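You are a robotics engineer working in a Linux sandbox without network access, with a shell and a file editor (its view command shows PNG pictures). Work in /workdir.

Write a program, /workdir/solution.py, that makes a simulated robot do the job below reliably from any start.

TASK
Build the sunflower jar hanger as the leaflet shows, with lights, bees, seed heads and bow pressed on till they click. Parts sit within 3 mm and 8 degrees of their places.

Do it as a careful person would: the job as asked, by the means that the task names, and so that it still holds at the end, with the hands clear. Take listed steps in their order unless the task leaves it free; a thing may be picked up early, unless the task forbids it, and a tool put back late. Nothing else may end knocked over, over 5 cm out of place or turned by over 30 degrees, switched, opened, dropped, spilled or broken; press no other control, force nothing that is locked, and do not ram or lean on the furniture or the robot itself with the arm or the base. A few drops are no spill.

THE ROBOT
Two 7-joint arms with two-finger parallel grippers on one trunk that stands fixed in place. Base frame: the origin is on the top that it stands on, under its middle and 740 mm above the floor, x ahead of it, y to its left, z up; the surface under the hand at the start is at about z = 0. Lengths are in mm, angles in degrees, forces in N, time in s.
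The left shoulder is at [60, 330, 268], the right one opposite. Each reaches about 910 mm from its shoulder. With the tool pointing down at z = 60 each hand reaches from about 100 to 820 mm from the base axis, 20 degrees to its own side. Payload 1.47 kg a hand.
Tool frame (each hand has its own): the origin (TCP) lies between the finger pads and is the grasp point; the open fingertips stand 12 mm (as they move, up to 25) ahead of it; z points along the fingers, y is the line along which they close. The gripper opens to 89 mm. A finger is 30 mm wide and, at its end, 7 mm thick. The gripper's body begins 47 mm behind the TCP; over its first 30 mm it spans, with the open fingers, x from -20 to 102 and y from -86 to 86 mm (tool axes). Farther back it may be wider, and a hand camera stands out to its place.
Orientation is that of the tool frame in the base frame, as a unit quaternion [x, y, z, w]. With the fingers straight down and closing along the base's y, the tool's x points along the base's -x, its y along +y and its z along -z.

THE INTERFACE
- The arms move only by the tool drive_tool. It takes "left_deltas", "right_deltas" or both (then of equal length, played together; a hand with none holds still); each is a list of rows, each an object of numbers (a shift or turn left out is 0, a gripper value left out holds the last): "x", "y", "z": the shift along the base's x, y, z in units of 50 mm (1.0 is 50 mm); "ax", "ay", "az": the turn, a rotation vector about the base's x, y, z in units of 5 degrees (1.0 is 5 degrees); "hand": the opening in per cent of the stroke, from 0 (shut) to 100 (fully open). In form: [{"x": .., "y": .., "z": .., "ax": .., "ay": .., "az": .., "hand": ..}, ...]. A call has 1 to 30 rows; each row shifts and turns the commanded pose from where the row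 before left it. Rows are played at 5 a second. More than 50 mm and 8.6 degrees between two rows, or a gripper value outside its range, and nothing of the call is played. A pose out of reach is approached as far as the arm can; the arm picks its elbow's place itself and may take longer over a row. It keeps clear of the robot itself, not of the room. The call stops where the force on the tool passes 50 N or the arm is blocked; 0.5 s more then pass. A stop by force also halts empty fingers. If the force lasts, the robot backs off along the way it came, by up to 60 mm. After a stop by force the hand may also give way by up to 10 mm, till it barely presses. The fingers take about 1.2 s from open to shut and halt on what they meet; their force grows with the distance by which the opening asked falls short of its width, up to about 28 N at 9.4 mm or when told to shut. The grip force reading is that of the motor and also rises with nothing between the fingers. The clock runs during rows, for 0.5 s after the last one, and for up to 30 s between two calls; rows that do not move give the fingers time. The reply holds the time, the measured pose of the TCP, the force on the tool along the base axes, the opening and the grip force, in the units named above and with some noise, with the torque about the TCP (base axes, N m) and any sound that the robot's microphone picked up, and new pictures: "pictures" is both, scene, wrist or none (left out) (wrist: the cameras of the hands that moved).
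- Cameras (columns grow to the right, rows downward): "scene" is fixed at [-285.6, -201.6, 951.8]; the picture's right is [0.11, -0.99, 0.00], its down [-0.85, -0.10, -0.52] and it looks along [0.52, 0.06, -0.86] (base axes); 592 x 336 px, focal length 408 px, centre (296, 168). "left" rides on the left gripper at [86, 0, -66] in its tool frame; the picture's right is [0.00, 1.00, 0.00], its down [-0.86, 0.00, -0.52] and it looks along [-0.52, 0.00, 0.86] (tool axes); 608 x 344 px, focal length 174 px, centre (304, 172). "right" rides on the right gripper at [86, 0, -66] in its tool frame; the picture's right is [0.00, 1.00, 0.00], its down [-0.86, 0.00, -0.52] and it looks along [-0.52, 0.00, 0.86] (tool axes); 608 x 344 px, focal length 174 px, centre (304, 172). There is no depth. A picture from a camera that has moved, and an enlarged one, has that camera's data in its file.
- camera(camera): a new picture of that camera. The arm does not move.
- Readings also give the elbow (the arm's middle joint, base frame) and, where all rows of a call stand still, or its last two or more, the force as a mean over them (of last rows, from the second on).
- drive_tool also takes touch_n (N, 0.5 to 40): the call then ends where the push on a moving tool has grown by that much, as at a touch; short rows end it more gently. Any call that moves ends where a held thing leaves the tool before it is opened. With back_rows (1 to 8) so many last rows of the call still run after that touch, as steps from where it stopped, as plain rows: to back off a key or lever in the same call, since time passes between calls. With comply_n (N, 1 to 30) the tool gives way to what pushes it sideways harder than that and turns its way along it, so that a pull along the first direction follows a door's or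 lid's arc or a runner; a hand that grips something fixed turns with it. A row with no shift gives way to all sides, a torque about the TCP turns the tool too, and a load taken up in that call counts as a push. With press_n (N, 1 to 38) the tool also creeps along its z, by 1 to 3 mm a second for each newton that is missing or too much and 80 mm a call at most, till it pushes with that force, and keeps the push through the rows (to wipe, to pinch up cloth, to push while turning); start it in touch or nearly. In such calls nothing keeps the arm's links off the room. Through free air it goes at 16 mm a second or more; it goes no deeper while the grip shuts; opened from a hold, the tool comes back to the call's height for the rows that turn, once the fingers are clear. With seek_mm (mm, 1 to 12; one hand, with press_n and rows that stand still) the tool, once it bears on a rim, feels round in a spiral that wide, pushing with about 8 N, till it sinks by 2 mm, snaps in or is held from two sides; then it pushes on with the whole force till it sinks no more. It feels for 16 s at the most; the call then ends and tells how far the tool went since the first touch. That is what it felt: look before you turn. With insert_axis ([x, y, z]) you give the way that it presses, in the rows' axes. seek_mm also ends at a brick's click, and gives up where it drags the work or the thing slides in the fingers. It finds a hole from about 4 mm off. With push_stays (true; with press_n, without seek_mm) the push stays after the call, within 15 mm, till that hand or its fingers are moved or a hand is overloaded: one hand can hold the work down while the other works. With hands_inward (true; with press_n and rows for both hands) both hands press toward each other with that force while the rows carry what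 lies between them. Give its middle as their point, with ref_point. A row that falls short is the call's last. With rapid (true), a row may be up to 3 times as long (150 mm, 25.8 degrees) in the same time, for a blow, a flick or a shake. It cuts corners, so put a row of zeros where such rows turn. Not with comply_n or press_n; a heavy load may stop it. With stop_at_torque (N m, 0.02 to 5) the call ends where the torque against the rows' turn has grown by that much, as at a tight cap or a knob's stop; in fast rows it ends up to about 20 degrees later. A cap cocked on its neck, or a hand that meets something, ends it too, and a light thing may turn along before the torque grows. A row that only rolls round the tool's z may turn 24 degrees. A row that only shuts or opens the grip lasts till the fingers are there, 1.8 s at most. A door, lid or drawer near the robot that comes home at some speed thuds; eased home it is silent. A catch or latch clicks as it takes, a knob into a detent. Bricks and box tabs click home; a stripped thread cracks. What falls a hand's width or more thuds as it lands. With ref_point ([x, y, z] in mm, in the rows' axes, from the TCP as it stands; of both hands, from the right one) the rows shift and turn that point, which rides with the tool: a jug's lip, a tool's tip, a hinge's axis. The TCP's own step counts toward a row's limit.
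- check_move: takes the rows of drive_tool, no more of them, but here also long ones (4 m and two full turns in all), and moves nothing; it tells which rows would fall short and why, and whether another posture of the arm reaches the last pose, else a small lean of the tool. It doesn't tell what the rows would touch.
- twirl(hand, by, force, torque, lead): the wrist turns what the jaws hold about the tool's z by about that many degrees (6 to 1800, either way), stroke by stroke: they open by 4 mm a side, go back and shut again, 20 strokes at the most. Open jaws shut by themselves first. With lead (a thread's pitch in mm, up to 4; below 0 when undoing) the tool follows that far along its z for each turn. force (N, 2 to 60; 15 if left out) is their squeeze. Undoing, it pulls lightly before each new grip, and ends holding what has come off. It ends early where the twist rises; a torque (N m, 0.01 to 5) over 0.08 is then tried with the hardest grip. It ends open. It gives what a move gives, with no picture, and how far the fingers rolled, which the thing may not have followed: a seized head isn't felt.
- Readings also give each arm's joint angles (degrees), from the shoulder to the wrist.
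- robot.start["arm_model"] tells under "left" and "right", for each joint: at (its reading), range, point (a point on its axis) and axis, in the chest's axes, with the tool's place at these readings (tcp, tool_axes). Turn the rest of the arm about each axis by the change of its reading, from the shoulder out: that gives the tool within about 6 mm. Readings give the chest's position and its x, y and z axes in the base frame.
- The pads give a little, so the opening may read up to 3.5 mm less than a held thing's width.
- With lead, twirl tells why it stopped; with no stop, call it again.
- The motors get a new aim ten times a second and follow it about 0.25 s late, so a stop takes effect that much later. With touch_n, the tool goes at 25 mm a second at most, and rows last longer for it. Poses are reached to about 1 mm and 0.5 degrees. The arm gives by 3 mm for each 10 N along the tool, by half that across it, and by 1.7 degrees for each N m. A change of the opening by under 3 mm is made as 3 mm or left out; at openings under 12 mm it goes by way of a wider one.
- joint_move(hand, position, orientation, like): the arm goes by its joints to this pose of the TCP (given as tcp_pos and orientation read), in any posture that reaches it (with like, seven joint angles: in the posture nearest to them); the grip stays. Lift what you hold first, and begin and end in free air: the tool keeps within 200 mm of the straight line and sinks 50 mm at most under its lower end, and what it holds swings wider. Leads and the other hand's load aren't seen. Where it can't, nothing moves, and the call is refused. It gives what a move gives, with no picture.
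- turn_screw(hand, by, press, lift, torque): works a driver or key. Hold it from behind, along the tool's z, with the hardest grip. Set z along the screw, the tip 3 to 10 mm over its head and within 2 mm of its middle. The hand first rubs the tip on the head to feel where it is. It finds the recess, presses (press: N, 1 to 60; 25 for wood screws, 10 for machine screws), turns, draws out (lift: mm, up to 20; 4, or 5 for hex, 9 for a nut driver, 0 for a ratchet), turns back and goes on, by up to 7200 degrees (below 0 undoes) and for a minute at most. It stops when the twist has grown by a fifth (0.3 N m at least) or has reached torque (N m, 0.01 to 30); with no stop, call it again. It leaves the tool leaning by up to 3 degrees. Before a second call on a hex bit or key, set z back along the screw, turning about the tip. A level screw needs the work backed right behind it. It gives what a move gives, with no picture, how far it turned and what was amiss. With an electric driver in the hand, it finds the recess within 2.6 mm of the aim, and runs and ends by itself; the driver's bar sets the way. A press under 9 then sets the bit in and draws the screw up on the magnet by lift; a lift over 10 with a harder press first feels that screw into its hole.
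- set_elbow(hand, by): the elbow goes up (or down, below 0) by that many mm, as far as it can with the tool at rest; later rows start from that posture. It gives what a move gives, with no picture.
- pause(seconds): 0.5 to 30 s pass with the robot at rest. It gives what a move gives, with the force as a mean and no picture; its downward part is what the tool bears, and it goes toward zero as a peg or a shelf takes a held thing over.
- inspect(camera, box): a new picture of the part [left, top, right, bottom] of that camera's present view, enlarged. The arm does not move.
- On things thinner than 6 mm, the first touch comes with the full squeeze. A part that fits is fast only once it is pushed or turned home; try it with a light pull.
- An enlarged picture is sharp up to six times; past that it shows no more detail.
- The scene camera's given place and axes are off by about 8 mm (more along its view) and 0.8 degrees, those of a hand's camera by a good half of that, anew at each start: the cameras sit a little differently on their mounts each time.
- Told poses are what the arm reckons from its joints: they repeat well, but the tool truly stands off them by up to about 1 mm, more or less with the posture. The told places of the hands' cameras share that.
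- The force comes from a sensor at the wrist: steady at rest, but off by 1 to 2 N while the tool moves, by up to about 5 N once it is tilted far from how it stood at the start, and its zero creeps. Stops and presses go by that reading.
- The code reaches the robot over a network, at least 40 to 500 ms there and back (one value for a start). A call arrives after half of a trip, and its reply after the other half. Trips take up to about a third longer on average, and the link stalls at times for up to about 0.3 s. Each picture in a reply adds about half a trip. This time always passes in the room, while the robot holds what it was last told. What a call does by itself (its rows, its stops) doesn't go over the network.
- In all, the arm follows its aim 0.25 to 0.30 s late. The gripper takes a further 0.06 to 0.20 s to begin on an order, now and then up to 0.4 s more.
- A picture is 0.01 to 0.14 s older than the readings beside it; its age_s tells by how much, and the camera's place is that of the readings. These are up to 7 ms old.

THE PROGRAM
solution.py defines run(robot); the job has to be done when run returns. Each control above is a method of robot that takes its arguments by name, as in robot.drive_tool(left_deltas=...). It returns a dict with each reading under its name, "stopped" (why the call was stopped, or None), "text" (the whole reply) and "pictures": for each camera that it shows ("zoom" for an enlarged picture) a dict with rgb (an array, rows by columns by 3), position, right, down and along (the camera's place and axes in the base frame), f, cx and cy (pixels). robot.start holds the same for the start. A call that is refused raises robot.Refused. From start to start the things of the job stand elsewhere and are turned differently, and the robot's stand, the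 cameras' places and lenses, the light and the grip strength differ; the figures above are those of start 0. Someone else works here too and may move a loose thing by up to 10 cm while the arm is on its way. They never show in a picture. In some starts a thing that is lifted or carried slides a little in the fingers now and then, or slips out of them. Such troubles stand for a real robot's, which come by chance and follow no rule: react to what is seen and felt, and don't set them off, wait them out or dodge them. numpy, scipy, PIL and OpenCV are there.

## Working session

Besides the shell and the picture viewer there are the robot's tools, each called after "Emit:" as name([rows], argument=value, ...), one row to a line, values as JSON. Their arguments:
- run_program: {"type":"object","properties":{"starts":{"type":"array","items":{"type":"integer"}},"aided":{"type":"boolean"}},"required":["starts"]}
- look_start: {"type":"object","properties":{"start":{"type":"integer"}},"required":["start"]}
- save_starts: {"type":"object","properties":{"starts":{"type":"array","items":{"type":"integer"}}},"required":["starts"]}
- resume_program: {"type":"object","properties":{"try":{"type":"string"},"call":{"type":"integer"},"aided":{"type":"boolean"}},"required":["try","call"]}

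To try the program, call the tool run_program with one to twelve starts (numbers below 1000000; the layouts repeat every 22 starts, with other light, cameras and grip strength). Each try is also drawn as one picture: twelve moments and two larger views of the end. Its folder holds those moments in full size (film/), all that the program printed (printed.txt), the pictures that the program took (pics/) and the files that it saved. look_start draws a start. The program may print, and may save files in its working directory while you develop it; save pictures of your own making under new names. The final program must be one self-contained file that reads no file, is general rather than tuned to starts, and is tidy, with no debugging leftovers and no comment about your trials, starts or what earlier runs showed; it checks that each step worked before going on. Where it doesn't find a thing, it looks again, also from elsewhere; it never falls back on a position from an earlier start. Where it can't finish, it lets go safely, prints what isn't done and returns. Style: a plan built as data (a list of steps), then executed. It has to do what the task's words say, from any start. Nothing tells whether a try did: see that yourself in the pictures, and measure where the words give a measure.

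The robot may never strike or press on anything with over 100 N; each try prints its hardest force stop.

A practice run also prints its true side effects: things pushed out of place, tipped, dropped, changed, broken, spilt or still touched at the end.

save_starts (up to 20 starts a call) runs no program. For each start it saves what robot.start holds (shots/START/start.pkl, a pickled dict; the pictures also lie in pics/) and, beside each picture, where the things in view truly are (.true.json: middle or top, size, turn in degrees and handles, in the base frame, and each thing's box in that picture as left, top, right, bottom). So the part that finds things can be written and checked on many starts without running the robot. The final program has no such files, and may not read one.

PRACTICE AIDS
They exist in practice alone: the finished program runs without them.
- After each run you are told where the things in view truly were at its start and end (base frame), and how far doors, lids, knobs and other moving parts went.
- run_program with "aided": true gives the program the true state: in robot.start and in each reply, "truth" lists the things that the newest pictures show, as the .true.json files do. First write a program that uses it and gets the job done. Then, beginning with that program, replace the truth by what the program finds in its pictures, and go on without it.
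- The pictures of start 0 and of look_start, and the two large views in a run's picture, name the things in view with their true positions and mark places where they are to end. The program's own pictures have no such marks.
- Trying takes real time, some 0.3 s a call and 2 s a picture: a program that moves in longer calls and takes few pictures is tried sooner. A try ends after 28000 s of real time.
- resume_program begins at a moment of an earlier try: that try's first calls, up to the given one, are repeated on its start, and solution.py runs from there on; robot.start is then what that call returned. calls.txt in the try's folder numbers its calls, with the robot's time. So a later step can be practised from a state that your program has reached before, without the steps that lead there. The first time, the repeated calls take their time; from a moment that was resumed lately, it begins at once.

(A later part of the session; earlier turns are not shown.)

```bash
                    continue
            except Trouble:
                continue
            wholes.append(self.look(hand))
            if not views:
                self.find_board(wholes[0])
            views.append(self.enlarge(wholes[-1], self.board.points, 8, 4, 2))
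            yaws = [yaw for yaw in yaws if abs(wrap(yaw - yaw_of(self.tool(hand)) - 180)) > 55]
        start = self.board.pose

        def place(x, picture):
            return picture.camera @ inverse(twist(x[:6])) @ inverse(picture.camera) @ start @ flat(*x[6:])

        x, found = fit(views, BOARD.shape, place, [5, 5, 5, 0.6, 0.6, 0.6, 20, 20, 0.02, 5], (12, 6, 3, 1.5, 0.7, 0.7))
        if found < 0.6 * BOARD.clear:
            raise Trouble(f"the {hand} camera can't be calibrated on the board")
        self.mount_error[hand], self.board.pose = twist(x[:6]), start @ flat(*x[6:])
        self.calibrated.add(hand)
        return [replace(whole, camera=whole.camera @ self.mount_error[hand]) for whole in wholes]

    def find_board(self, whole):
        """Look for the board all over the picture."""
        guesses = [refine([whole], Thing(BOARD, T), [10, 10, 5, 1, 1, 4], (12, 6, 3, 1.5))
                   for T in [*rough_boards(whole)[0], self.board.pose]]
        self.board.pose = levelled(max(guesses, key=lambda guess: guess[1])[0].pose)

    def sight_board(self, whole, near, covered=()):
        """Measure the board anew, most closely round a point."""
        whole = replace(whole, hidden=whole.hidden.copy())
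        for thing in [*self.fitted, *covered]:
            whole.hide(thing.points)
        pictures = [whole, self.enlarge(whole, near[None], 70, 3)]
        for reaches in ((3, 1.5, 0.7), (6, 3, 1.5, 0.7)):
            board, quality = refine(pictures, Thing(BOARD, levelled(self.board.pose)), [3, 3, 1, 0.1, 0.1, 1], reaches)
            if quality > GOOD:
                self.board.pose = board.pose
                return
            self.find_board(whole)
        raise Trouble("the board can't be made out")

    def on_table(self, points):
        """Whether the points lie over the table, and not behind the leaflet."""
        x, y, _ = np.moveaxis(apply(inverse(self.leaflet), points), -1, 0)
        behind = (x > -3) & (np.abs(y) < LEAFLET_SIZE[0] / 2 + 5)
        return (x > TABLE[0][0] + 10) & (x < TABLE[0][1] - 10) & (np.abs(y) < TABLE[1][1] - 10) & ~behind

    def lay_out_cells(self):
        """Points all over the table, and how likely each is to hold something unknown that the hands can reach."""
        (x0, x1), (y0, y1) = TABLE
        self.cells = apply(self.leaflet, level(np.mgrid[x0:x1 + 30:30, y0:y1 + 30:30].reshape(2, -1).T, 0))
        reach = np.min([norm(self.cells[:, :2] - SHOULDER[hand][:2]) for hand in HANDS], 0)
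        taken = (norm(self.cells[:, None] - FIXED_BALLS[:, :3]) < FIXED_BALLS[:, 3] + 10).any(1)
        self.doubt = (self.on_table(self.cells) & ~taken) * np.clip((900 - reach) / 150, 0, 1)
        self.seen = np.zeros(len(self.cells), bool)

    def take_stock(self, whole, middle, radius, tiles=1, slant=2.0, covered=()):
        """Bring what is known up to date, within that radius of the middle."""
        def of_interest(points):
            rays = points - whole.camera[:3, 3]
            return (self.on_table(points) & (norm(rays[..., :2]) < -slant * rays[..., 2])
                    & (norm(points[..., :2] - middle[:2]) < radius))

        whole = replace(whole, hidden=whole.hidden.copy())
        half, length = LEAFLET_SIZE[0] / 2 + 4, LEAFLET_SIZE[1] + 4
        whole.hide(apply(self.leaflet, on_leaflet(np.array([-half, half, half, -half]), np.array([0, 0, length, length]))))
        for thing in covered:
            whole.hide(apply(thing.pose, box(thing.kind.shape.points.min(0), thing.kind.shape.points.max(0), 2)))
        area = level(np.mgrid[-radius:radius:25j, -radius:radius:25j].reshape(2, -1).T + middle[:2], 6)
        area = area[of_interest(area) & whole.shows(whole.project(area))]
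        if not len(area):
            return
        picture = self.enlarge(whole, area, radius / 12, 4, tiles)
        top = Map(picture, area[:, :2].min(0) - radius / 12, area[:, :2].max(0) + radius / 12, 1.0, of_interest)
        kept = [thing for thing in self.things if top.sees(thing.cloud).mean() < 0.7]
        found, unknown = top.things([self.board, *self.fitted, *kept])
        self.things = kept + found
        self.clutter = np.vstack([self.clutter[~top.sees(self.clutter)], unknown])
        for thing in self.things:
            self.clutter = self.clutter[cKDTree(thing.cloud[:, :2]).query(self.clutter[:, :2])[0] > 8]
        seen = top.sees(self.cells + [0, 0, 6])
        whole_cell = np.all([top.sees(self.cells + [x, y, 6]) for x in (-20, 20) for y in (-20, 20)], 0)
        self.seen |= seen
        self.doubt *= np.where(whole_cell, 0.04, np.where(seen, 0.4, 1.0))
        if len(unknown):
            self.suspect(unknown[::10], 25, 0.5)

    def suspect(self, points, spread, doubt):
        """Note that something unknown may lie round these points."""
        distance = cKDTree(np.reshape(points, (-1, 3))[:, :2]).query(self.cells[:, :2])[0]
        self.doubt = np.maximum(self.doubt, doubt * np.exp(-(distance / spread) ** 2) * (self.doubt > 0))

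    def survey(self):
        """Look at the table where something unknown is likeliest, from another side than before."""
        want = self.doubt / (1 + (norm(self.cells - self.board.middle) / 500) ** 2)
        target = self.cells[np.argmax(np.exp(-(norm(self.cells[:, None] - self.cells) / 170) ** 2) @ want * want ** 0.3)]
        self.doubt *= 1 - 0.6 * np.exp(-(norm(self.cells - target) / 60) ** 2)
        before = [yaw for place, yaw in self.views if norm(place - target) < 130][-3:]
        yaws = [yaw for yaw in AROUND if all(abs(wrap(yaw - other)) > 40 for other in before)]
        for height, some in ((370, yaws), (260, yaws), (370, AROUND)):
            for hand in sorted(HANDS, key=lambda hand: abs(norm(SHOULDER[hand] - target) - 450) + 150 * (hand in self.parked)):
                if self.view(hand, target, height, (0, 15, 30, 45), some):
                    self.views.append((target, yaw_of(self.tool(hand)) + 180))
                    return self.take_stock(self.look(hand), target, 1.2 * height, 4, 1.25)
E
cat > dev/src/80_planner.py <<'E'
# ---------------------------------------------------------------- planning how to move a part

@dataclass(eq=False)
class Step:
    name: str
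    kind: Kind
    seat: np.ndarray  # the part's place on the board
    entry: float  # how far over its seat it first meets the board's pin or hole
    clicks: bool = False


@dataclass(eq=False)
class Transfer:
    """One pick and place."""
    thing: Thing
    hand: str
    hold: Hold
    tool: np.ndarray  # in the thing's frame
    opening: float
    posture: np.ndarray  # in which the hand stands over the thing
    cost: float
    spot: np.ndarray = None  # the pose in which the thing is set down, unless it goes to its seat
    troubles: int = 0


class Planner(Scout):
    """Chooses the part, the hand and the grip, and where to set a part down in between."""

    def costs(self, space, poses, tools, per_degree=1 / 15):
        """What it takes to grip a thing in each pose (rows) at each tool pose (columns), and the postures over it."""
        tools = np.asarray(poses)[:, None] @ tools
        costs, postures = space.reach(tools, self.joints(space.hand))
        return costs + per_degree * lean_of(tools), postures

    def grips(self, thing, without=()):
        """The ways in which the hands can take the thing where it lies, the easiest first."""
        if any(thing.bears(other) for other in self.things if other not in without):
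            return []
        ways = []
        for hand in HANDS:
            for hold in (hold for hold in thing.kind.holds if hold.rest is thing.rest):
                left = np.arange(len(hold.tools))
                for spare, penalty in ((12, 0.0), (7, 1.5)):
                    space = self.space_for(hand, hold.width + spare, (thing, *without))
                    costs, postures = (a[0] for a in self.costs(space, [thing.pose], hold.tools[left]))
                    ways += [Transfer(thing, hand, hold, tool, hold.width + spare, q, cost + penalty + 0.4 * (hand in self.parked))
                             for tool, q, cost in zip(hold.tools[left], postures, costs) if np.isfinite(cost)]
                    left = left[np.isinf(costs)]
                    if not len(left):
                        break
        return sorted(ways, key=lambda way: way.cost)

    def seat_costs(self, step, hand, tools, without):
        """What it takes to bring the part to its seat with each of these grips."""
        space = self.space_for(hand, step.kind.holds[0].width + 8, without)
        return self.costs(space, step.kind.alike(self.board.pose @ step.seat), tools)[0].min(0)

    def spots(self, thing):
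        """Free places on the table, those with room round them and on the way to the board first."""
        taken = np.vstack([self.obstacles((thing,))[::4], self.cells[~self.seen | (self.doubt == 0)]])
        room = cKDTree(taken[:, :2]).query(self.cells[:, :2])[0] - max(thing.kind.shape.radius, 20)
        cost = (norm(self.cells - thing.middle) + norm(self.cells - self.board.middle)) / 300 + np.maximum(70 - room, 0) / 15
        chosen = []
        for k in np.argsort(cost):
            if room[k] > 15 and len(chosen) < 30 and all(norm(self.cells[k] - other) > 55 for other, _ in chosen):
                chosen.append((self.cells[k], cost[k]))
        return chosen

    def by_way_of_table(self, ways, rest, step=None):
        """The best of these ways to set their thing down in that rest; with a step, so that it can go on to its seat."""
        tools = np.array([rest @ way.tool for way in ways]).reshape(-1, 4, 4)
        possible = (tools[:, 2, 2] < -0.25) & (apply(tools, box((-15, 0, 20), (15, 0, 25)))[..., 2].min(1, initial=1) > -3)
        ways = [way for way, good in zip(ways, possible) if good]
        ways = [way for hand in HANDS for way in [way for way in ways if way.hand == hand][:4]]
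        if not ways:
            return None
        thing, last = ways[0].thing, ways[0].thing.kind.holds[0]
        spaces = [self.space_for(way.hand, way.hold.width + 12, (thing,)) for way in ways]
        onward = []
        for hand in HANDS if step else ():
            costs = self.seat_costs(step, hand, last.tools, (thing,))
            best = np.argsort(costs)[:min(4, np.isfinite(costs).sum())]
            onward += [(self.space_for(hand, last.width + 12, (thing,)), last.tools[best], costs[best])] * (len(best) > 0)
        found = []
        for spot, spot_cost in self.spots(thing):
            poses = np.array([flat(*spot, yaw) @ rest for yaw in AROUND])
            after = np.min([(self.costs(space, poses, tools)[0] + costs).min(1) for space, tools, costs in onward]
                           + [np.full(len(poses), np.inf if step else 0.0)], 0)
            if np.isinf(after.min()):
                continue
            totals = np.array([way.cost + spot_cost + after + self.costs(space, poses, way.tool[None], 1 / 40)[0][:, 0]
                               for way, space in zip(ways, spaces)])
            k, turn = np.unravel_index(np.argmin(totals), totals.shape)
            if np.isfinite(totals[k, turn]):
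                found.append(replace(ways[k], cost=totals[k, turn], spot=poses[turn]))
            if len(found) == 4:
                break
        return min(found, key=lambda way: way.cost, default=None)

    def aside(self, ways):
        """The best of these ways to put their thing out of the way, upright if that can be."""
        return self.by_way_of_table(ways, UPRIGHT) or (self.by_way_of_table(ways, ways[0].hold.rest) if ways else None)

    def plan(self, step):
        """The next transfer that brings a part for that step nearer to its seat, or None."""
        seated = Thing(step.kind, self.board.pose @ step.seat)
        near_seat = cKDTree(seated.cloud[:, :2])
        for other in self.things:
            if other.kind is not step.kind and near_seat.query(other.cloud[:, :2])[0].min() < 3:
                return self.aside(self.grips(other))
        parts = {thing: self.grips(thing) for thing in self.things if thing.kind is step.kind}
        direct = []
        for hand in HANDS:
            for thing in parts:
                ways = [way for way in parts[thing] if way.hand == hand and way.hold.rest is UPRIGHT]
                costs = self.seat_costs(step, hand, np.array([way.tool for way in ways]), (thing,)) if ways else ()
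                direct += [replace(way, cost=way.cost + cost) for way, cost in zip(ways, costs) if np.isfinite(cost)]
        if direct:
            return min(direct, key=lambda way: way.cost)
        free = sorted((ways for ways in parts.values() if ways), key=lambda ways: ways[0].cost)
        for ways in free:
            transfer = self.by_way_of_table(ways, UPRIGHT, step)
            if transfer:
                return transfer
        for ways in free:
            transfer = self.aside(ways)
            if transfer:
                return transfer
        for thing in parts:
            for other in sorted(self.things, key=lambda other: norm(other.middle - thing.middle))[1:4]:
                transfer = self.grips(thing, (other,)) and self.aside(self.grips(other))
                if transfer:
                    return transfer
        return None
E
cat > dev/src/90_worker.py <<'E'
# ---------------------------------------------------------------- doing the work

# Offsets (along and across the jaws) at which a part that won't go on is tried in turn.
NUDGES = [(0, 0), (0, 0), (1.2, 0), (-1.2, 0), (0, 1.2), (0, -1.2), (2.4, 0), (-2.4, 0)]


class Worker(Planner):
    """Picks the parts up, fits them and checks each step."""

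    def __init__(self, robot):
        super().__init__(robot)
        self.held = None

    def load(self, hand):
        if self.held and self.held.hand == hand:
            cloud = self.held.thing.kind.shape.cloud
            cloud = cloud[np.unique(np.round(cloud / 12), axis=0, return_index=True)[1]]
            return np.c_[apply(inverse(self.held.tool), cloud), np.full(len(cloud), 5.0)]

    def open_wide(self, hand, width):
        """Open the fingers so that the camera sees past them, as far as there is room."""
        for opening in (max(width + 20, 64), width + 20):
            if self.space_for(hand, opening).hand_gap(self.tool(hand)[None])[0] > 0:
                return self.grip(hand, opening)

    def lower(self, hand, goal, force, step=1.5, beyond=2.0):
        """Go straight down till something is touched; returns how high the tool then stands over the goal."""
        self.shift(hand, [0, 0, goal[2, 3] - beyond - self.tool(hand)[2, 3]], step=step, touch_n=force, rest=2)
        return self.tool(hand)[2, 3] - goal[2, 3]

    def pick(self, transfer):
        """Take a last look at the thing from close by, then grip and lift it."""
        hand, hold, name = transfer.hand, transfer.hold, transfer.thing.kind.name
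        self.park(OTHER[hand])
        self.travel(hand, transfer.posture)
        self.open_wide(hand, hold.width)
        expected = transfer.thing
        self.take_stock(self.look(hand), expected.middle, expected.kind.shape.radius + 55)
        planned = expected.pose @ transfer.tool
        options = [(thing, T) for thing in self.things if thing.kind is expected.kind and thing is not expected
                   for T in thing.kind.alike(thing.pose) if np.all(np.less(apart(T @ transfer.tool, planned), 20))]
        if not options:
            self.things = [thing for thing in self.things if thing is not expected]
            self.suspect(expected.middle, 90, 1.5)
            raise Trouble(f"the {name} isn't where it was")
        thing, T = min(options, key=lambda option: sum(apart(option[1] @ transfer.tool, planned)))
        goal = T @ transfer.tool
        way_down = np.array([raised(goal, by) for by in (0, 10, 20, 35)])
        if (any(thing.bears(other) for other in self.things)
                or self.space_for(hand, transfer.opening, (thing,)).hand_gap(way_down).min() < -0.8):
            raise Trouble(f"there is no room for the fingers round the {name}")
        self.grip(hand, transfer.opening)
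        self.move(hand, raised(goal, 22), rest=2)
        self.move(hand, raised(goal, 5), step=8, touch_n=4, rest=2)
        stopped = self.move(hand, goal, step=2, touch_n=4, rest=1)
        if apart(self.tool(hand), goal)[0] > 2.5:
            raise Trouble(f"the fingers can't get down beside the {name}")
        if stopped:
            self.shift(hand, [0, 0, 1])
        if abs(self.grip(hand, hold.shut) - hold.width + 2) > 5:
            self.grip(hand, transfer.opening)
            raise Trouble(f"the fingers didn't close on the {name}")
        self.things.remove(thing)
        self.held = replace(transfer, thing=thing, tool=inverse(T) @ self.tool(hand))
        self.held.tool[:3, 3] -= self.held.tool[:3, 1] * ((self.held.tool[:3, 3] - transfer.tool[:3, 3]) @ self.held.tool[:3, 1])
        self.shift(hand, [0, 0, HOVER], step=15)

    def sight_held(self, whole):
        """Measure how the part sits in the fingers; returns it."""
        held, tool = self.held, self.tool(self.held.hand)
        guess = Thing(held.thing.kind, tool @ inverse(held.tool))
        opening = self.opening(held.hand)
        if opening < held.hold.width - 7:
            raise Dropped(f"the {guess.kind.name} is no longer in the fingers")
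        squash = min(opening / 18.5, 1.0) if held.hold.shut else 1.0
        picture = self.enlarge(whole, guess.points, 10)
        thing, quality = refine([picture], guess, [2, 2, 1, 2, 2, 2], (3, 1.5, 0.7), squash)
        if quality < GOOD + 0.1:
            slid = [Thing(guess.kind, tool @ twist([x, 0, z, 0, pitch, 0]) @ inverse(held.tool))
                    for x, z in ((0, 0), (-6, 0), (6, 0), (0, 5)) for pitch in (0, -12, 12)]
            thing, quality = max([(thing, quality + 0.05)] + [
                refine([picture], start, [4, 4, 4, 6, 6, 4], (5, 3, 1.5, 0.7), squash) for start in slid], key=lambda found: found[1])
        if quality < 0.55:
            raise Trouble(f"the {guess.kind.name} can't be made out in the fingers")
        held.tool = inverse(thing.pose) @ tool
        return thing

    def carry(self, poses):
        """Bring the held part over the easiest of these poses; returns its number."""
        held = self.held
        costs, postures = self.costs(self.space_for(held.hand, held.hold.width + 8), poses, held.tool[None] + raised(np.zeros((4, 4)), 0))
        if np.isinf(costs.min()):
            raise Trouble(f"the {held.thing.kind.name} can't be brought to its place in this grip")
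        self.travel(held.hand, postures[np.argmin(costs), 0])
        return np.argmin(costs)

    def release(self, *spares):
        held = self.held
        self.held = None
        for spare in spares:
            self.grip(held.hand, held.hold.width + spare)
        self.shift(held.hand, [0, 0, HOVER], step=15)

    def set_down(self):
        """Put the held part on its free spot of the table."""
        held, hand = self.held, self.held.hand
        self.carry([held.spot])
        whole = self.look(hand)
        thing, placed = self.sight_held(whole), Thing(held.thing.kind, held.spot)
        self.take_stock(whole, placed.middle, 120, covered=[thing])
        goal = held.spot @ held.tool
        if (cKDTree(self.obstacles(())[:, :2]).query(placed.cloud[:, :2])[0].min() < 8
                or self.space_for(hand, held.hold.width + 12).hand_gap(raised(goal, 2)[None])[0] < -0.8):
            raise Trouble(f"the spot for the {thing.kind.name} isn't free")
        self.move(hand, raised(goal, 7), step=10, touch_n=5, rest=1)
        if all(self.lower(hand, goal, force, 1.2, 3) > 3 for force in (2, 4)):
            raise Trouble(f"the {thing.kind.name} can't be set down")
        self.release(9, 12)
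        self.things.append(placed)

    def insert(self, step):
        """Lower the held part onto its pin or into its hole, and let go once it is there."""
        held, hand = self.held, self.held.hand
        seats = step.kind.alike(step.seat)
        seat = seats[self.carry(self.board.pose @ seats)]
        for nudge in NUDGES:
            self.move(hand, raised(self.board.pose @ seat @ held.tool, step.entry + 12), step=15, touch_n=8)
            whole = self.look(hand)
            self.sight_board(whole, apply(self.board.pose, seat[:3, 3]), [self.sight_held(whole)])
            goal = self.board.pose @ seat @ held.tool
            goal[:2, 3] += turned(np.array(nudge, float), yaw_of(goal))
            if apart(self.tool(hand), raised(goal, step.entry + 12))[0] > 25:
                raise Trouble("the board has moved")
            for height in (6, 2.5):
                self.move(hand, raised(goal, step.entry + height), step=4, rest=2)
            left = self.lower(hand, goal, 4)
            if 3 < left < step.entry - 8:
                left = self.lower(hand, goal, 8)
            if left < min(step.entry - 2.2, 4):
                thing = self.sight_held(self.look(hand))
                distance, angle = off_seat(thing, self.board.pose @ seat)
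                if distance < 4 and angle < 6:
                    return self.release(8)
            self.shift(hand, [0, 0, step.entry + 6 - left], step=8)
        held.troubles += 1
        raise Trouble(f"the {step.kind.name} won't go on")

    def press(self, step, hand):
        """Push the part home with the shut fingertips; returns how far it went down."""
        top = apply(self.board.pose @ step.seat, [0, 0, step.kind.shape.height])
        tools = np.array([pose(top + fingertip(0) * UP, downward(yaw_of(self.tool(hand)) + yaw)) for yaw in AROUND])
        options = [(cost + 2 * (arm != hand), arm, tool, q) for arm in HANDS
                   for cost, q, tool in zip(*self.space_for(arm, 0).reach(tools, self.joints(arm), 45), tools)]
        cost, hand, goal, q = min(options, key=lambda option: option[0])
        if np.isinf(cost):
            raise Trouble(f"no hand can press on the {step.kind.name}")
        if np.abs(q - self.joints(hand)).max() > 20:
            self.park(OTHER[hand])
            self.travel(hand, q)
        self.grip(hand, 0)
        self.move(hand, raised(goal, 8), step=15, touch_n=8, rest=1)
        before = self.lower(hand, goal, 3, 1.2, 4)
        clicks = self.clicks
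        self.shift(hand, [], rest=8, press_n=38, comply_n=3)
        for _ in range(4):
            if self.clicks > clicks or abs(self.force(hand)[2]) > 45:
                break
            self.shift(hand, [0, 0, -0.9], rest=2)
        self.move(hand, raised(goal, before + 4), rest=1)
        after = self.lower(hand, goal, 3, 1.2, 4)
        self.shift(hand, [0, 0, HOVER - 10])
        return hand, before - after

    def check(self, step, hand):
        """Look at the part on the board; returns it if it can be made out."""
        seated = Thing(step.kind, self.board.pose @ step.seat)
        self.open_wide(hand, step.kind.holds[0].width)
        whole = self.look(hand)
        self.sight_board(whole, seated.middle, [seated])
        seated.pose = self.board.pose @ step.seat
        thing, quality = refine([self.enlarge(whole, seated.points, 12)], seated, [2, 2, 2, 3, 3, 4], (4, 2, 1, 0.7))
        return thing if quality > 0.6 else None

    def fit_part(self, step):
        """Insert the held part, press it home if it clicks, and make sure that it sits."""
        hand = self.held.hand
        self.insert(step)
        if step.clicks:
            hand, _ = self.press(step, hand)
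        thing = self.check(step, hand)
        if thing and np.all(np.less(off_seat(thing, self.board.pose @ step.seat), (2.5, 7))):
            return self.done.append(step)
        self.things += [thing] if thing else []
        self.suspect(apply(self.board.pose, step.seat[:3, 3]), 60, 2)
        raise Trouble(f"the {step.kind.name} doesn't sit right")

    def next_transfer(self, step):
        """Plan the next transfer, looking round till there is one."""
        for _ in range(14):
            transfer = self.plan(step)
            if transfer:
                return transfer
            self.survey()
        raise Trouble(f"no {step.kind.name} can be found that a hand can take")

    def recover(self, trouble):
        """Get the hands clear after trouble, and note where a lost part may lie."""
        if self.held and isinstance(trouble, Dropped):
            self.suspect(self.tool(self.held.hand)[:3, 3], 120, 3)
            self.held = None
            self.call("pause", seconds=2)
        for hand in HANDS:
            self.rise(hand)
        if self.held:
            self.held.troubles += 1

    def carry_out(self, step):
        """Do one step of the plan, trying again after trouble."""
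        troubles, transfers = 0, 0
        while step not in self.done:
            try:
                if not self.held:
                    transfers += 1
                    self.pick(self.next_transfer(step))
                if self.held.troubles > (self.held.spot is None):
                    self.held = self.aside([self.held]) or self.held
                if self.held.spot is None:
                    self.fit_part(step)
                else:
                    self.set_down()
            except Trouble as trouble:
                print(f"{step.name}: {trouble}")
                troubles += 1
                self.recover(trouble)
            if step not in self.done and (troubles > 9 or transfers > 15):
                raise Trouble(f"the {step.name} can't be fitted")


def off_seat(thing, seat):
    """How far, and by what angle, a thing lies from its seat."""
    if not thing.kind.turns:
        return norm(thing.pose[:3, 3] - seat[:3, 3]), lean_of(inverse(seat) @ thing.pose)
    distances, angles = apart(thing.kind.alike(seat), thing.pose)
    return distances[0], angles.min()
E
cat > dev/src/95_run.py <<'E'
# ---------------------------------------------------------------- the job, in the leaflet's order

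PLAN = [
    *(Step(f"leaf {n}", LEAF, flat(x, y, BOARD_TOP, yaw), 8.8) for n, (x, y, yaw) in enumerate(LEAF_PLACES, 1)),
    Step("welcome plate", PLATE, flat(-82, -52, BOARD_TOP), 8.7),
    Step("raffia band", BAND, flat(-139, 0, BOARD_TOP), 17),
    *(Step(f"bee {n}", BEE, flat(*at, BOARD_TOP), 5.3, True) for n, at in enumerate(BEE_PINS, 1)),
    *(Step(f"light {n}", LIGHT, flat(*at, 4), 8, True) for n, at in enumerate(LIGHT_HOLES, 1)),
    *(Step(f"{size} orange ring", RINGS[size, "orange"], flat(*at, 22), 31) for size, at in POSTS.items()),
    *(Step(f"{size} yellow ring", RINGS[size, "yellow"], flat(*at, 34, 180 / 14), 19) for size, at in POSTS.items()),
    *(Step(HEADS[size].name, HEADS[size], flat(*at, 46), 7, True) for size, at in POSTS.items()),
    Step("bow", BOW, flat(*BAND_PINS[0], 23), 6, True),
]


def run(robot):
    worker = Worker(robot)
    try:
        worker.get_bearings()
        for step in PLAN:
            worker.carry_out(step)
    except Trouble as trouble:
        print(f"Stopped: {trouble}.")
    for hand in HANDS:
        worker.rise(hand)
        worker.park(hand)
    missing = [step.name for step in PLAN if step not in worker.done]
    print("Not done: " + ", ".join(missing) if missing else "The jar hanger is built.")
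E
python3 - <<'E'
f='/workdir/dev/src/00_head.py'; s=open(f).read()
s=s.replace('''def lean_of(T):''','''def levelled(T):
    """The nearest pose that stands upright on the table."""
    return flat(*T[:2, 3], 0, yaw_of(T))


def lean_of(T):''')
open(f,'w').write(s)
f='/workdir/dev/src/10_shapes.py'; s=open(f).read()
s+='''
    def bears(self, other):
        """Whether the other thing lies on this one."""
        return other.middle[2] > self.middle[2] + 4 and self.covers(other.middle)
'''
open(f,'w').write(s)
f='/workdir/dev/src/90_worker.py'; s=open(f).read()
s=s.replace("poses, held.tool[None] + raised(np.zeros((4, 4)), 0))","raised(np.array(poses), 2), held.tool[None])")
open(f,'w').write(s)
E
python3 dev/build.py; sleep 200; cd /tmp/w; tail -n1 /tmp/d1.txt /tmp/d2.txt
```

```text
==> /tmp/d1.txt <==
10 0 5.2s 8 0

==> /tmp/d2.txt <==
20 5 8.2s 10 142
```

```bash
cd /workdir; ls; ls dev dev/src; wc -l dev/src/*; ls /tmp/w /tmp/*.pkl; ps aux | grep python | head
```

```text
dev
pics
runs
shots
solution.py
start0
v
dev:
__pycache__
ba.py
ba0.npy
base.py
boardtop.py
build.py
cal.pkl
exp.py
exp2.py
kin.py
kit.py
lab.pkl
leaflets.pkl
main.py
mont.py
show.py
src
surv.py
t_bias.py
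t_cal.py
t_det.py
t_det2.py
t_det3.py
t_feat.py
t_leaflet.py
t_paint.py
t_parts.py
t_parts2.py
t_tune.py
truthall.py

dev/src:
00_head.py
10_shapes.py
20_arm.py
30_space.py
40_picture.py
45_fit.py
50_finding.py
60_body.py
70_mover.py
75_scout.py
80_planner.py
90_worker.py
95_run.py
  110 dev/src/00_head.py
  273 dev/src/10_shapes.py
  114 dev/src/20_arm.py
  163 dev/src/30_space.py
  182 dev/src/40_picture.py
   99 dev/src/45_fit.py
  147 dev/src/50_finding.py
  126 dev/src/60_body.py
   76 dev/src/70_mover.py
  152 dev/src/75_scout.py
  134 dev/src/80_planner.py
  244 dev/src/90_worker.py
   28 dev/src/95_run.py
 1848 total
/tmp/d0.pkl
/tmp/d1.pkl
/tmp/d2.pkl

/tmp/w:
ba.py
base.py
boardtop.py
build.py
exp.py
exp2.py
kin.py
kit.py
main.py
mont.py
show.py
surv.py
t_bias.py
t_cal.py
t_det.py
t_det2.py
t_det3.py
t_feat.py
t_leaflet.py
t_paint.py
t_parts.py
t_parts2.py
t_tune.py
truthall.py
agent     4081  0.0  0.0   4320  2688 ?        S    01:24   0:00 grep python
```

```bash
cd /workdir/dev/src; cat 00_head.py 10_shapes.py
```

```text
"""Build the sunflower jar hanger as the leaflet shows.

Lengths are in mm, angles in degrees; poses are 4 x 4 matrices in the base frame.
"""
import heapq
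from dataclasses import dataclass, field, replace
from functools import cached_property

import cv2
import numpy as np
from scipy.optimize import minimize
from scipy.spatial import ConvexHull, cKDTree
from scipy.spatial.transform import Rotation


class Trouble(Exception):
    """Something didn't go as planned; the message says what."""


class Dropped(Trouble):
    """What a hand held is no longer in it."""


# ---------------------------------------------------------------- geometry

UP = np.array([0.0, 0.0, 1.0])


def about(axis, degrees):
    """Rotation matrices about the x, y or z axis (0, 1, 2)."""
    angle = np.radians(degrees)
    i, j = (axis + 1) % 3, (axis + 2) % 3
    R = np.zeros(np.shape(angle) + (3, 3))
    R[..., axis, axis] = 1
    R[..., i, i] = R[..., j, j] = np.cos(angle)
    R[..., j, i] = np.sin(angle)
    R[..., i, j] = -R[..., j, i]
    return R


def pose(position=(0, 0, 0), R=np.eye(3)):
    T = np.eye(4)
    T[:3, :3], T[:3, 3] = R, position
    return T


def flat(x=0.0, y=0.0, z=0.0, yaw=0.0):
    return pose((x, y, z), about(2, yaw))


def twist(v):
    """The pose of a shift v[:3] and a rotation vector v[3:]."""
    return pose(v[:3], Rotation.from_rotvec(v[3:], degrees=True).as_matrix())


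def inverse(T):
    return np.linalg.inv(T)


def apply(T, points):
    return np.asarray(points, float) @ np.swapaxes(T[..., :3, :3], -1, -2) + (
        T[:3, 3] if T.ndim == 2 else T[..., None, :3, 3])


def raised(T, by):
    return flat(z=by) @ T


def difference(A, B):
    """Shift and rotation vector that lead from A to B, in the base's axes."""
    turn = B[..., :3, :3] @ np.swapaxes(A[..., :3, :3], -1, -2)
    return np.concatenate([B[..., :3, 3] - A[..., :3, 3],
                           Rotation.from_matrix(turn).as_rotvec(degrees=True)], -1)


def apart(A, B):
    """Distance and angle between two poses."""
    d = difference(A, B)
    return norm(d[..., :3]), norm(d[..., 3:])


def norm(v):
    return np.linalg.norm(v, axis=-1)


def unit(v):
    return v / np.maximum(norm(v), 1e-9)[..., None]


def wrap(degrees, period=360.0):
    return (degrees + period / 2) % period - period / 2


def yaw_of(T):
    return np.degrees(np.arctan2(T[1, 0], T[0, 0]))


def levelled(T):
    """The nearest pose that stands upright on the table."""
    return flat(*T[:2, 3], 0, yaw_of(T))


def lean_of(T):
    """The angle between a pose's z axis and the vertical line."""
    return np.degrees(np.arccos(np.minimum(np.abs(T[..., 2, 2]), 1)))


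def downward(yaw, tilt=0.0):
    """Tool axes with the camera facing along yaw and the fingers leaning that way by tilt."""
    return about(2, yaw) @ about(1, 180.0 - tilt)
# ---------------------------------------------------------------- what the things look like

# Paints: colour as a share of the table's, the least and most that light and shade make of it, and its scatter.
PAINTS = {
    "table": (1.0, 1.0, 1.0, 0.5, 1.5, 0.045), "white": (1.16, 1.17, 1.19, 0.5, 1.2, 0.06),
    "black": (0.29, 0.28, 0.29, 0.3, 1.4, 0.07), "check": (0.5, 0.5, 0.5, 0.2, 1.5, 0.07),
    "hole": (0.25, 0.25, 0.25, 0.0, 1.4, 0.12), "blue": (0.69, 0.92, 1.0, 0.3, 1.25, 0.07),
    "green": (0.44, 0.65, 0.39, 0.25, 1.6, 0.06), "red": (0.72, 0.29, 0.32, 0.3, 1.6, 0.07),
    "brown": (0.56, 0.36, 0.27, 0.3, 1.3, 0.06), "raffia": (0.72, 0.49, 0.35, 0.4, 1.4, 0.06),
    "orange": (1.1, 0.68, 0.24, 0.4, 1.55, 0.07), "yellow": (1.14, 0.95, 0.29, 0.4, 1.5, 0.08),
    "honey": (1.3, 1.0, 0.54, 0.6, 1.2, 0.1), "pink": (1.31, 1.21, 1.15, 0.65, 1.15, 0.08),
    "ochre": (1.09, 0.84, 0.27, 0.45, 1.25, 0.1), "gold": (0.91, 0.72, 0.44, 0.45, 1.25, 0.07),
    "cream": (1.2, 1.1, 0.8, 0.55, 1.2, 0.08), "wood": (1.0, 0.86, 0.68, 0.45, 1.3, 0.07),
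    "brass": (0.55, 0.52, 0.25, 0.4, 1.6, 0.12)}
PALETTE = np.array(list(PAINTS.values()), np.float32)


def oval(rx, ry=None, at=(0, 0), count=28):
    angles = np.linspace(0, 2 * np.pi, count, endpoint=False)
    return np.c_[rx * np.cos(angles), (ry or rx) * np.sin(angles)] + at


def rounded(x0, x1, half, r):
    """A rectangle with rounded corners."""
    arc = oval(r, count=48)
    return np.vstack([np.roll(arc, -12 * k, 0)[:13] + corner for k, corner in enumerate(
        [(x1 - r, half - r), (x0 + r, half - r), (x0 + r, r - half), (x1 - r, r - half)])])


def level(outline, z):
    return np.c_[outline, np.full(len(outline), float(z))]


def turned(outline, degrees):
    return outline @ about(2, degrees)[:2, :2].T


def slab(outline, z0, z1, paint, layer=0, side=None):
    """The sides and the top face of a flat convex body."""
    return [(np.vstack([level(outline, z0), level(outline, z1)]), side or paint, layer),
            (level(outline, z1), paint, layer + 1)]


def lathe(profile, paint, layer=0, at=(0, 0)):
    """A round body, given by radii and heights."""
    return [(np.vstack([level(oval(r, at=at), z) for r, z in profile]), paint, layer)]


def spots(places, radius, z, paint, layer):
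    return [(level(oval(radius, at=at), z), paint, layer) for at in places]


class Shape:
    """A thing as convex pieces (points, paint, layer); a later layer covers an earlier one."""

    def __init__(self, pieces):
        self.pieces = pieces
        self.points = np.vstack([piece[0] for piece in pieces])
        self.first = np.cumsum([0] + [len(piece[0]) for piece in pieces])
        self.middles = np.array([(piece[0].min(0) + piece[0].max(0)) / 2 for piece in pieces])
        self.paints = np.array([list(PAINTS).index(piece[1]) for piece in pieces] + [-1])
        self.layers = np.array([piece[2] for piece in pieces] + [-1])
        self.radius, self.height = norm(self.points[:, :2]).max(), self.points[:, 2].max()
        self.outline = ConvexHull(self.points[:, :2])
        self.area = self.outline.volume

    @cached_property
    def cloud(self):
        """Points that cover the thing from above and from the sides."""
        rows = []
        for points, _, _ in self.pieces:
            low, high = points.min(0), points.max(0)
            hull = ConvexHull(points[:, :2])
            grid = np.mgrid[low[0]:high[0]:3, low[1]:high[1]:3].reshape(2, -1).T
            rows.append(level(grid[(grid @ hull.equations[:, :2].T + hull.equations[:, 2]).max(1) < 0], high[2]))
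            rows += [level(points[hull.vertices, :2], z) for z in np.arange(high[2], low[2], -6)]
        rows = np.vstack(rows)
        return rows[np.unique(np.round(rows / 2), axis=0, return_index=True)[1]]


def leaf_shape():
    x = np.linspace(-30, 30, 21)
    y = np.sqrt(41.1 ** 2 - x ** 2) - 28.1
    return Shape(slab(np.vstack([np.c_[x, y], np.c_[x, -y]]), 0, 9, "green") + spots([(-12, 0), (12, 0)], 3, 9, "hole", 2))


def plate_shape():
    outline = np.vstack([turned(oval(2.0, at=(28.7, 0), count=24)[[-2, -1, 0, 1, 2]], 30 + 60 * k) for k in range(6)])
    dots = [(-16.2, 6.3), (-16.2, -13.0), (6.8, -19.0), (10.0, 0.0)]
    return Shape(slab(outline, 0, 9, "honey", side="raffia") + spots(dots, 5.7, 9, "pink", 2)
                 + spots([(-21, -9), (-21, 9)], 2.4, 9, "hole", 3))


def band_shape():
    return Shape(slab(rounded(-16, 16, 75, 5.3), 0.3, 11, "raffia") + spots([(0, -42), (0, 42)], 3.45, 11, "hole", 2))


def ring_shape(radius, paint):
    petal = radius * np.array([[0, 0], [0.7605, -0.1736], [0.9, -0.1], [1, 0], [0.9, 0.1], [0.7605, 0.1736]])
    pieces = [piece for k in range(14) for piece in slab(turned(petal, k * 360 / 14), 0, 3, paint)]
    return Shape(pieces + slab(oval(12), 3, 12, paint, 2) + spots([(0, 0)], 3.4, 12, "hole", 4))


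def head_shape(radius, paint):
    return Shape(lathe([(radius, 0), (radius, 9.3), (radius - 3, 12)], paint))


def bee_shape():
    cuts, pieces = [-16, -10.55, -7.1, -3.85, 3.9, 7.45, 11.55, 16], []
    for k, ends in enumerate(zip(cuts, cuts[1:])):
        rim = np.vstack([np.sqrt(1 - (x / 16) ** 2) * oval(8.4, 5)[:15] @ [[0, 1, 0], [0, 0, 1]] + [x, 0, 9]
                         for x in np.linspace(*ends, 7)])
        pieces.append((np.vstack([rim, rim * [1, 1, 0]]), ("black", "ochre")[k % 2], 0))
    wing = turned(oval(7.5, 3.65), 28) + (1, 4.8)
    return Shape(pieces + [(np.vstack([level(wing, 13.5), level(wing, 14.7)]) * [1, side, 1], "white", 1) for side in (-1, 1)])


def light_shape():
    dome = [(6.55 * np.cos(a), 27.6 + 6.55 * np.sin(a)) for a in np.linspace(0, 1.5, 6)]
    return Shape(lathe([(5.1, 0), (6, 1.2), (6, 23.8)], "white") + lathe([(6.35, 23.8)] + dome, "cream"))


def bow_shape():
    y, half, top = np.array([[7, 13.4, 23, 28.8], [5.7, 8.8, 10.6, 11.4], [1.5, 5, 7, 2.8]])
    loop = np.vstack([np.c_[a * half, y, 7.2 + b * top] for a in (-1, 1) for b in (-1, 1)])
    tails = [np.array([[7, 3, 4], [4, 9, 4], [27, 19.5, 2], point]) for point in ([27, 26.5, 2], [34, 16, 2])]
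    pieces = [(cloth * [1, side, 1], "check", layer)
              for layer, cloth in zip((0, 0, 1), (*tails, loop)) for side in (-1, 1)]
    return Shape(pieces + lathe([(8, 0), (8, 12), (5, 16)], "gold", 1) + spots([(0, 0)], 5, 16, "gold", 2))


BOARD_TOP = 12.0
LIGHT_HOLES = [(-56, 84), (36, 91), (136, 80), (-24, -86), (72, -88)]
BAND_PINS = [(-139, 42), (-139, -42)]
PLATE_PINS = [(-103, -43), (-103, -61)]
BEE_PINS = [(-70, 14), (-22, -40), (134, -76)]
LEAF_PLACES = [(68, 64, 20), (124, 22, 62), (34, -58, 15)]
POSTS = {"large": (2, 36), "small": (90, -32)}


def board_shape():
    def pin(at, radius, top, paint, foot=BOARD_TOP):
        return lathe([(radius, foot), (radius, top - 1.2), (radius - 0.8, top)], paint, 4, at)

    body, neck = rounded(-112.3, 160, 105, 37), rounded(-160, -90, 70, 6.5)
    pieces = slab(body, 0, BOARD_TOP, "blue") + slab(neck, 0, BOARD_TOP, "blue")
    pieces += spots(LIGHT_HOLES, 6, BOARD_TOP, "hole", 2)
    pieces += pin(BAND_PINS[0], 3, 29, "wood") + pin(BAND_PINS[1], 3, 23, "wood")
    for at in PLATE_PINS + BEE_PINS:
        pieces += pin(at, 1.85, 20.7 if at in PLATE_PINS else 17.3, "brass")
    for x, y, yaw in LEAF_PLACES:
        for at in turned(np.array([[-12, 0], [12, 0]]), yaw) + (x, y):
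            pieces += pin(at, 2.45, 20.8, "wood")
    for at in POSTS.values():
        pieces += slab(oval(14, at=at), BOARD_TOP, 22, "wood", 2) + pin(at, 3, 53, "wood", 22)
    return Shape(pieces)


def rack_shape():
    return Shape(slab(rounded(-20, 20, 90, 3), 0, 16, "wood") + spots([(0, y) for y in range(-72, 73, 36)], 6.5, 16, "hole", 2))


def fingertip(opening):
    """How far the fingertips stand ahead of the TCP."""
    return np.sqrt(55.0 ** 2 - (opening / 2 - 8.5) ** 2) - 29.8


UPRIGHT = np.eye(4)


@dataclass(eq=False)
class Hold:
    """A way to grip a thing that rests on a level surface."""
    width: float
    jaws: tuple  # yaws of the hand
    band: tuple  # heights between which the pads bear on it
    at: tuple = (0.0, 0.0)
    tilts: tuple = (0, 14, -14, 27, -28, -42)
    rest: np.ndarray = field(default_factory=lambda: UPRIGHT)
    shut: float = 0.0  # opening to ask for

    @cached_property
    def tools(self):
        """The tool's poses, in the thing's frame."""
        x, z = np.mgrid[-15:16, 0:38].reshape(2, -1)
        tools = []
        for R in (downward(yaw, tilt) for tilt in self.tilts for yaw in self.jaws):
            pad = np.c_[x, 0 * x, fingertip(self.width) - z] @ R.T
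            height = self.band[0] - pad[:, 2].min()
            bearing = pad[pad[:, 2] + height < self.band[1], :2].mean(0)
            tools.append(inverse(self.rest) @ pose((*(self.at - bearing), height), R))
        return np.array(tools)


@dataclass(eq=False)
class Kind:
    """A sort of thing, and how it is recognised and handled."""
    name: str
    shape: Shape
    turns: int  # into how many like sectors it falls about its upright axis; 0 if it is round
    clear: float  # share of its edges that a good picture shows
    holds: tuple = ()
    guesses: int = 1  # how many turns of it look much alike
    deck: float = 0.0  # height of its top, if other things can lie on it

    @cached_property
    def rests(self):
        """The ways in which it may lie on a level surface."""
        return list({id(rest): rest for rest in [UPRIGHT, *(hold.rest for hold in self.holds)]}.values())

    def yaws(self, step):
        """Turns that differ in looks, about step degrees apart."""
        period = 360 / self.turns if self.turns else step
        return np.linspace(0, period, max(round(period / step), 1), endpoint=False)

    def alike(self, T):
        """The poses in which it would lie just as in T."""
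        return np.array([T @ flat(yaw=yaw) for yaw in np.linspace(0, 360, self.turns or 12, endpoint=False)])


AROUND = tuple(range(0, 360, 30))
LYING = flat(z=6.2) @ pose(R=about(1, 89.0)) @ flat(z=-27.5)
BOARD = Kind("board", board_shape(), 1, 0.72, guesses=2, deck=BOARD_TOP)
RACK = Kind("rack", rack_shape(), 2, 0.72, deck=16)
LEAF = Kind("leaf", leaf_shape(), 2, 0.9, (Hold(26, (0, 180), (1.8, 9)),))
PLATE = Kind("plate", plate_shape(), 1, 0.78, (Hold(54, tuple(range(30, 360, 60)), (1.8, 9)),), 6, deck=9)
BAND = Kind("band", band_shape(), 2, 0.85, (Hold(32, (90, 270), (1.8, 11)),), deck=11)
BEE = Kind("bee", bee_shape(), 1, 0.77, (Hold(19, (0, 180), (1.8, 14)),), 4)
LIGHT = Kind("light", light_shape(), 0, 0.66, (
    Hold(13, AROUND, (14, 32)),
    Hold(13, (0, 180), (1.2, 12.4), (-3.8, 0), (25, 18, 0, -25, -45, -65), LYING),
    Hold(34, (90, 270), (1.2, 12.4), (-10.5, 0), (0, 25, -25, -45, -60), LYING)), 18)
RINGS = {(size, paint): Kind(f"{size} {paint} ring", ring_shape(radius, paint), 14, 0.77,
                             (Hold(24, tuple(np.arange(14) * 360 / 14), (4.6, 12)),))
         for size, paint, radius in [("large", "orange", 48), ("large", "yellow", 40),
                                     ("small", "orange", 36), ("small", "yellow", 29)]}
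HEADS = {size: Kind(f"{paint} seed head", head_shape(radius, paint), 0, 0.93, (Hold(2 * radius, AROUND, (1.8, 9.3)),))
         for size, paint, radius in [("large", "red", 18), ("small", "brown", 14)]}
BOW = Kind("bow", bow_shape(), 1, 0.5, (Hold(20, (90, 270), (6, 14), shut=15),), 6)
LOOSE_KINDS = [RACK, LEAF, PLATE, BAND, BEE, LIGHT, BOW, *RINGS.values(), *HEADS.values()]


@dataclass(eq=False)
class Thing:
    kind: Kind
    pose: np.ndarray

    @property
    def points(self):
        return apply(self.pose, self.kind.shape.points)

    @property
    def cloud(self):
        return apply(self.pose, self.kind.shape.cloud)

    @property
    def middle(self):
        points = self.points
        return (points.min(0) + points.max(0)) / 2

    @property
    def rest(self):
        """The way of lying that is nearest to its pose."""
        return max(self.kind.rests, key=lambda rest: rest[2, :3] @ self.pose[2, :3])

    def covers(self, point):
        """Whether the point lies over or under the thing."""
        sides = self.kind.shape.outline.equations
        return (sides[:, :2] @ apply(inverse(self.pose), point)[:2] + sides[:, 2]).max() < 0

    def bears(self, other):
        """Whether the other thing lies on this one."""
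        return other.middle[2] > self.middle[2] + 4 and self.covers(other.middle)
```

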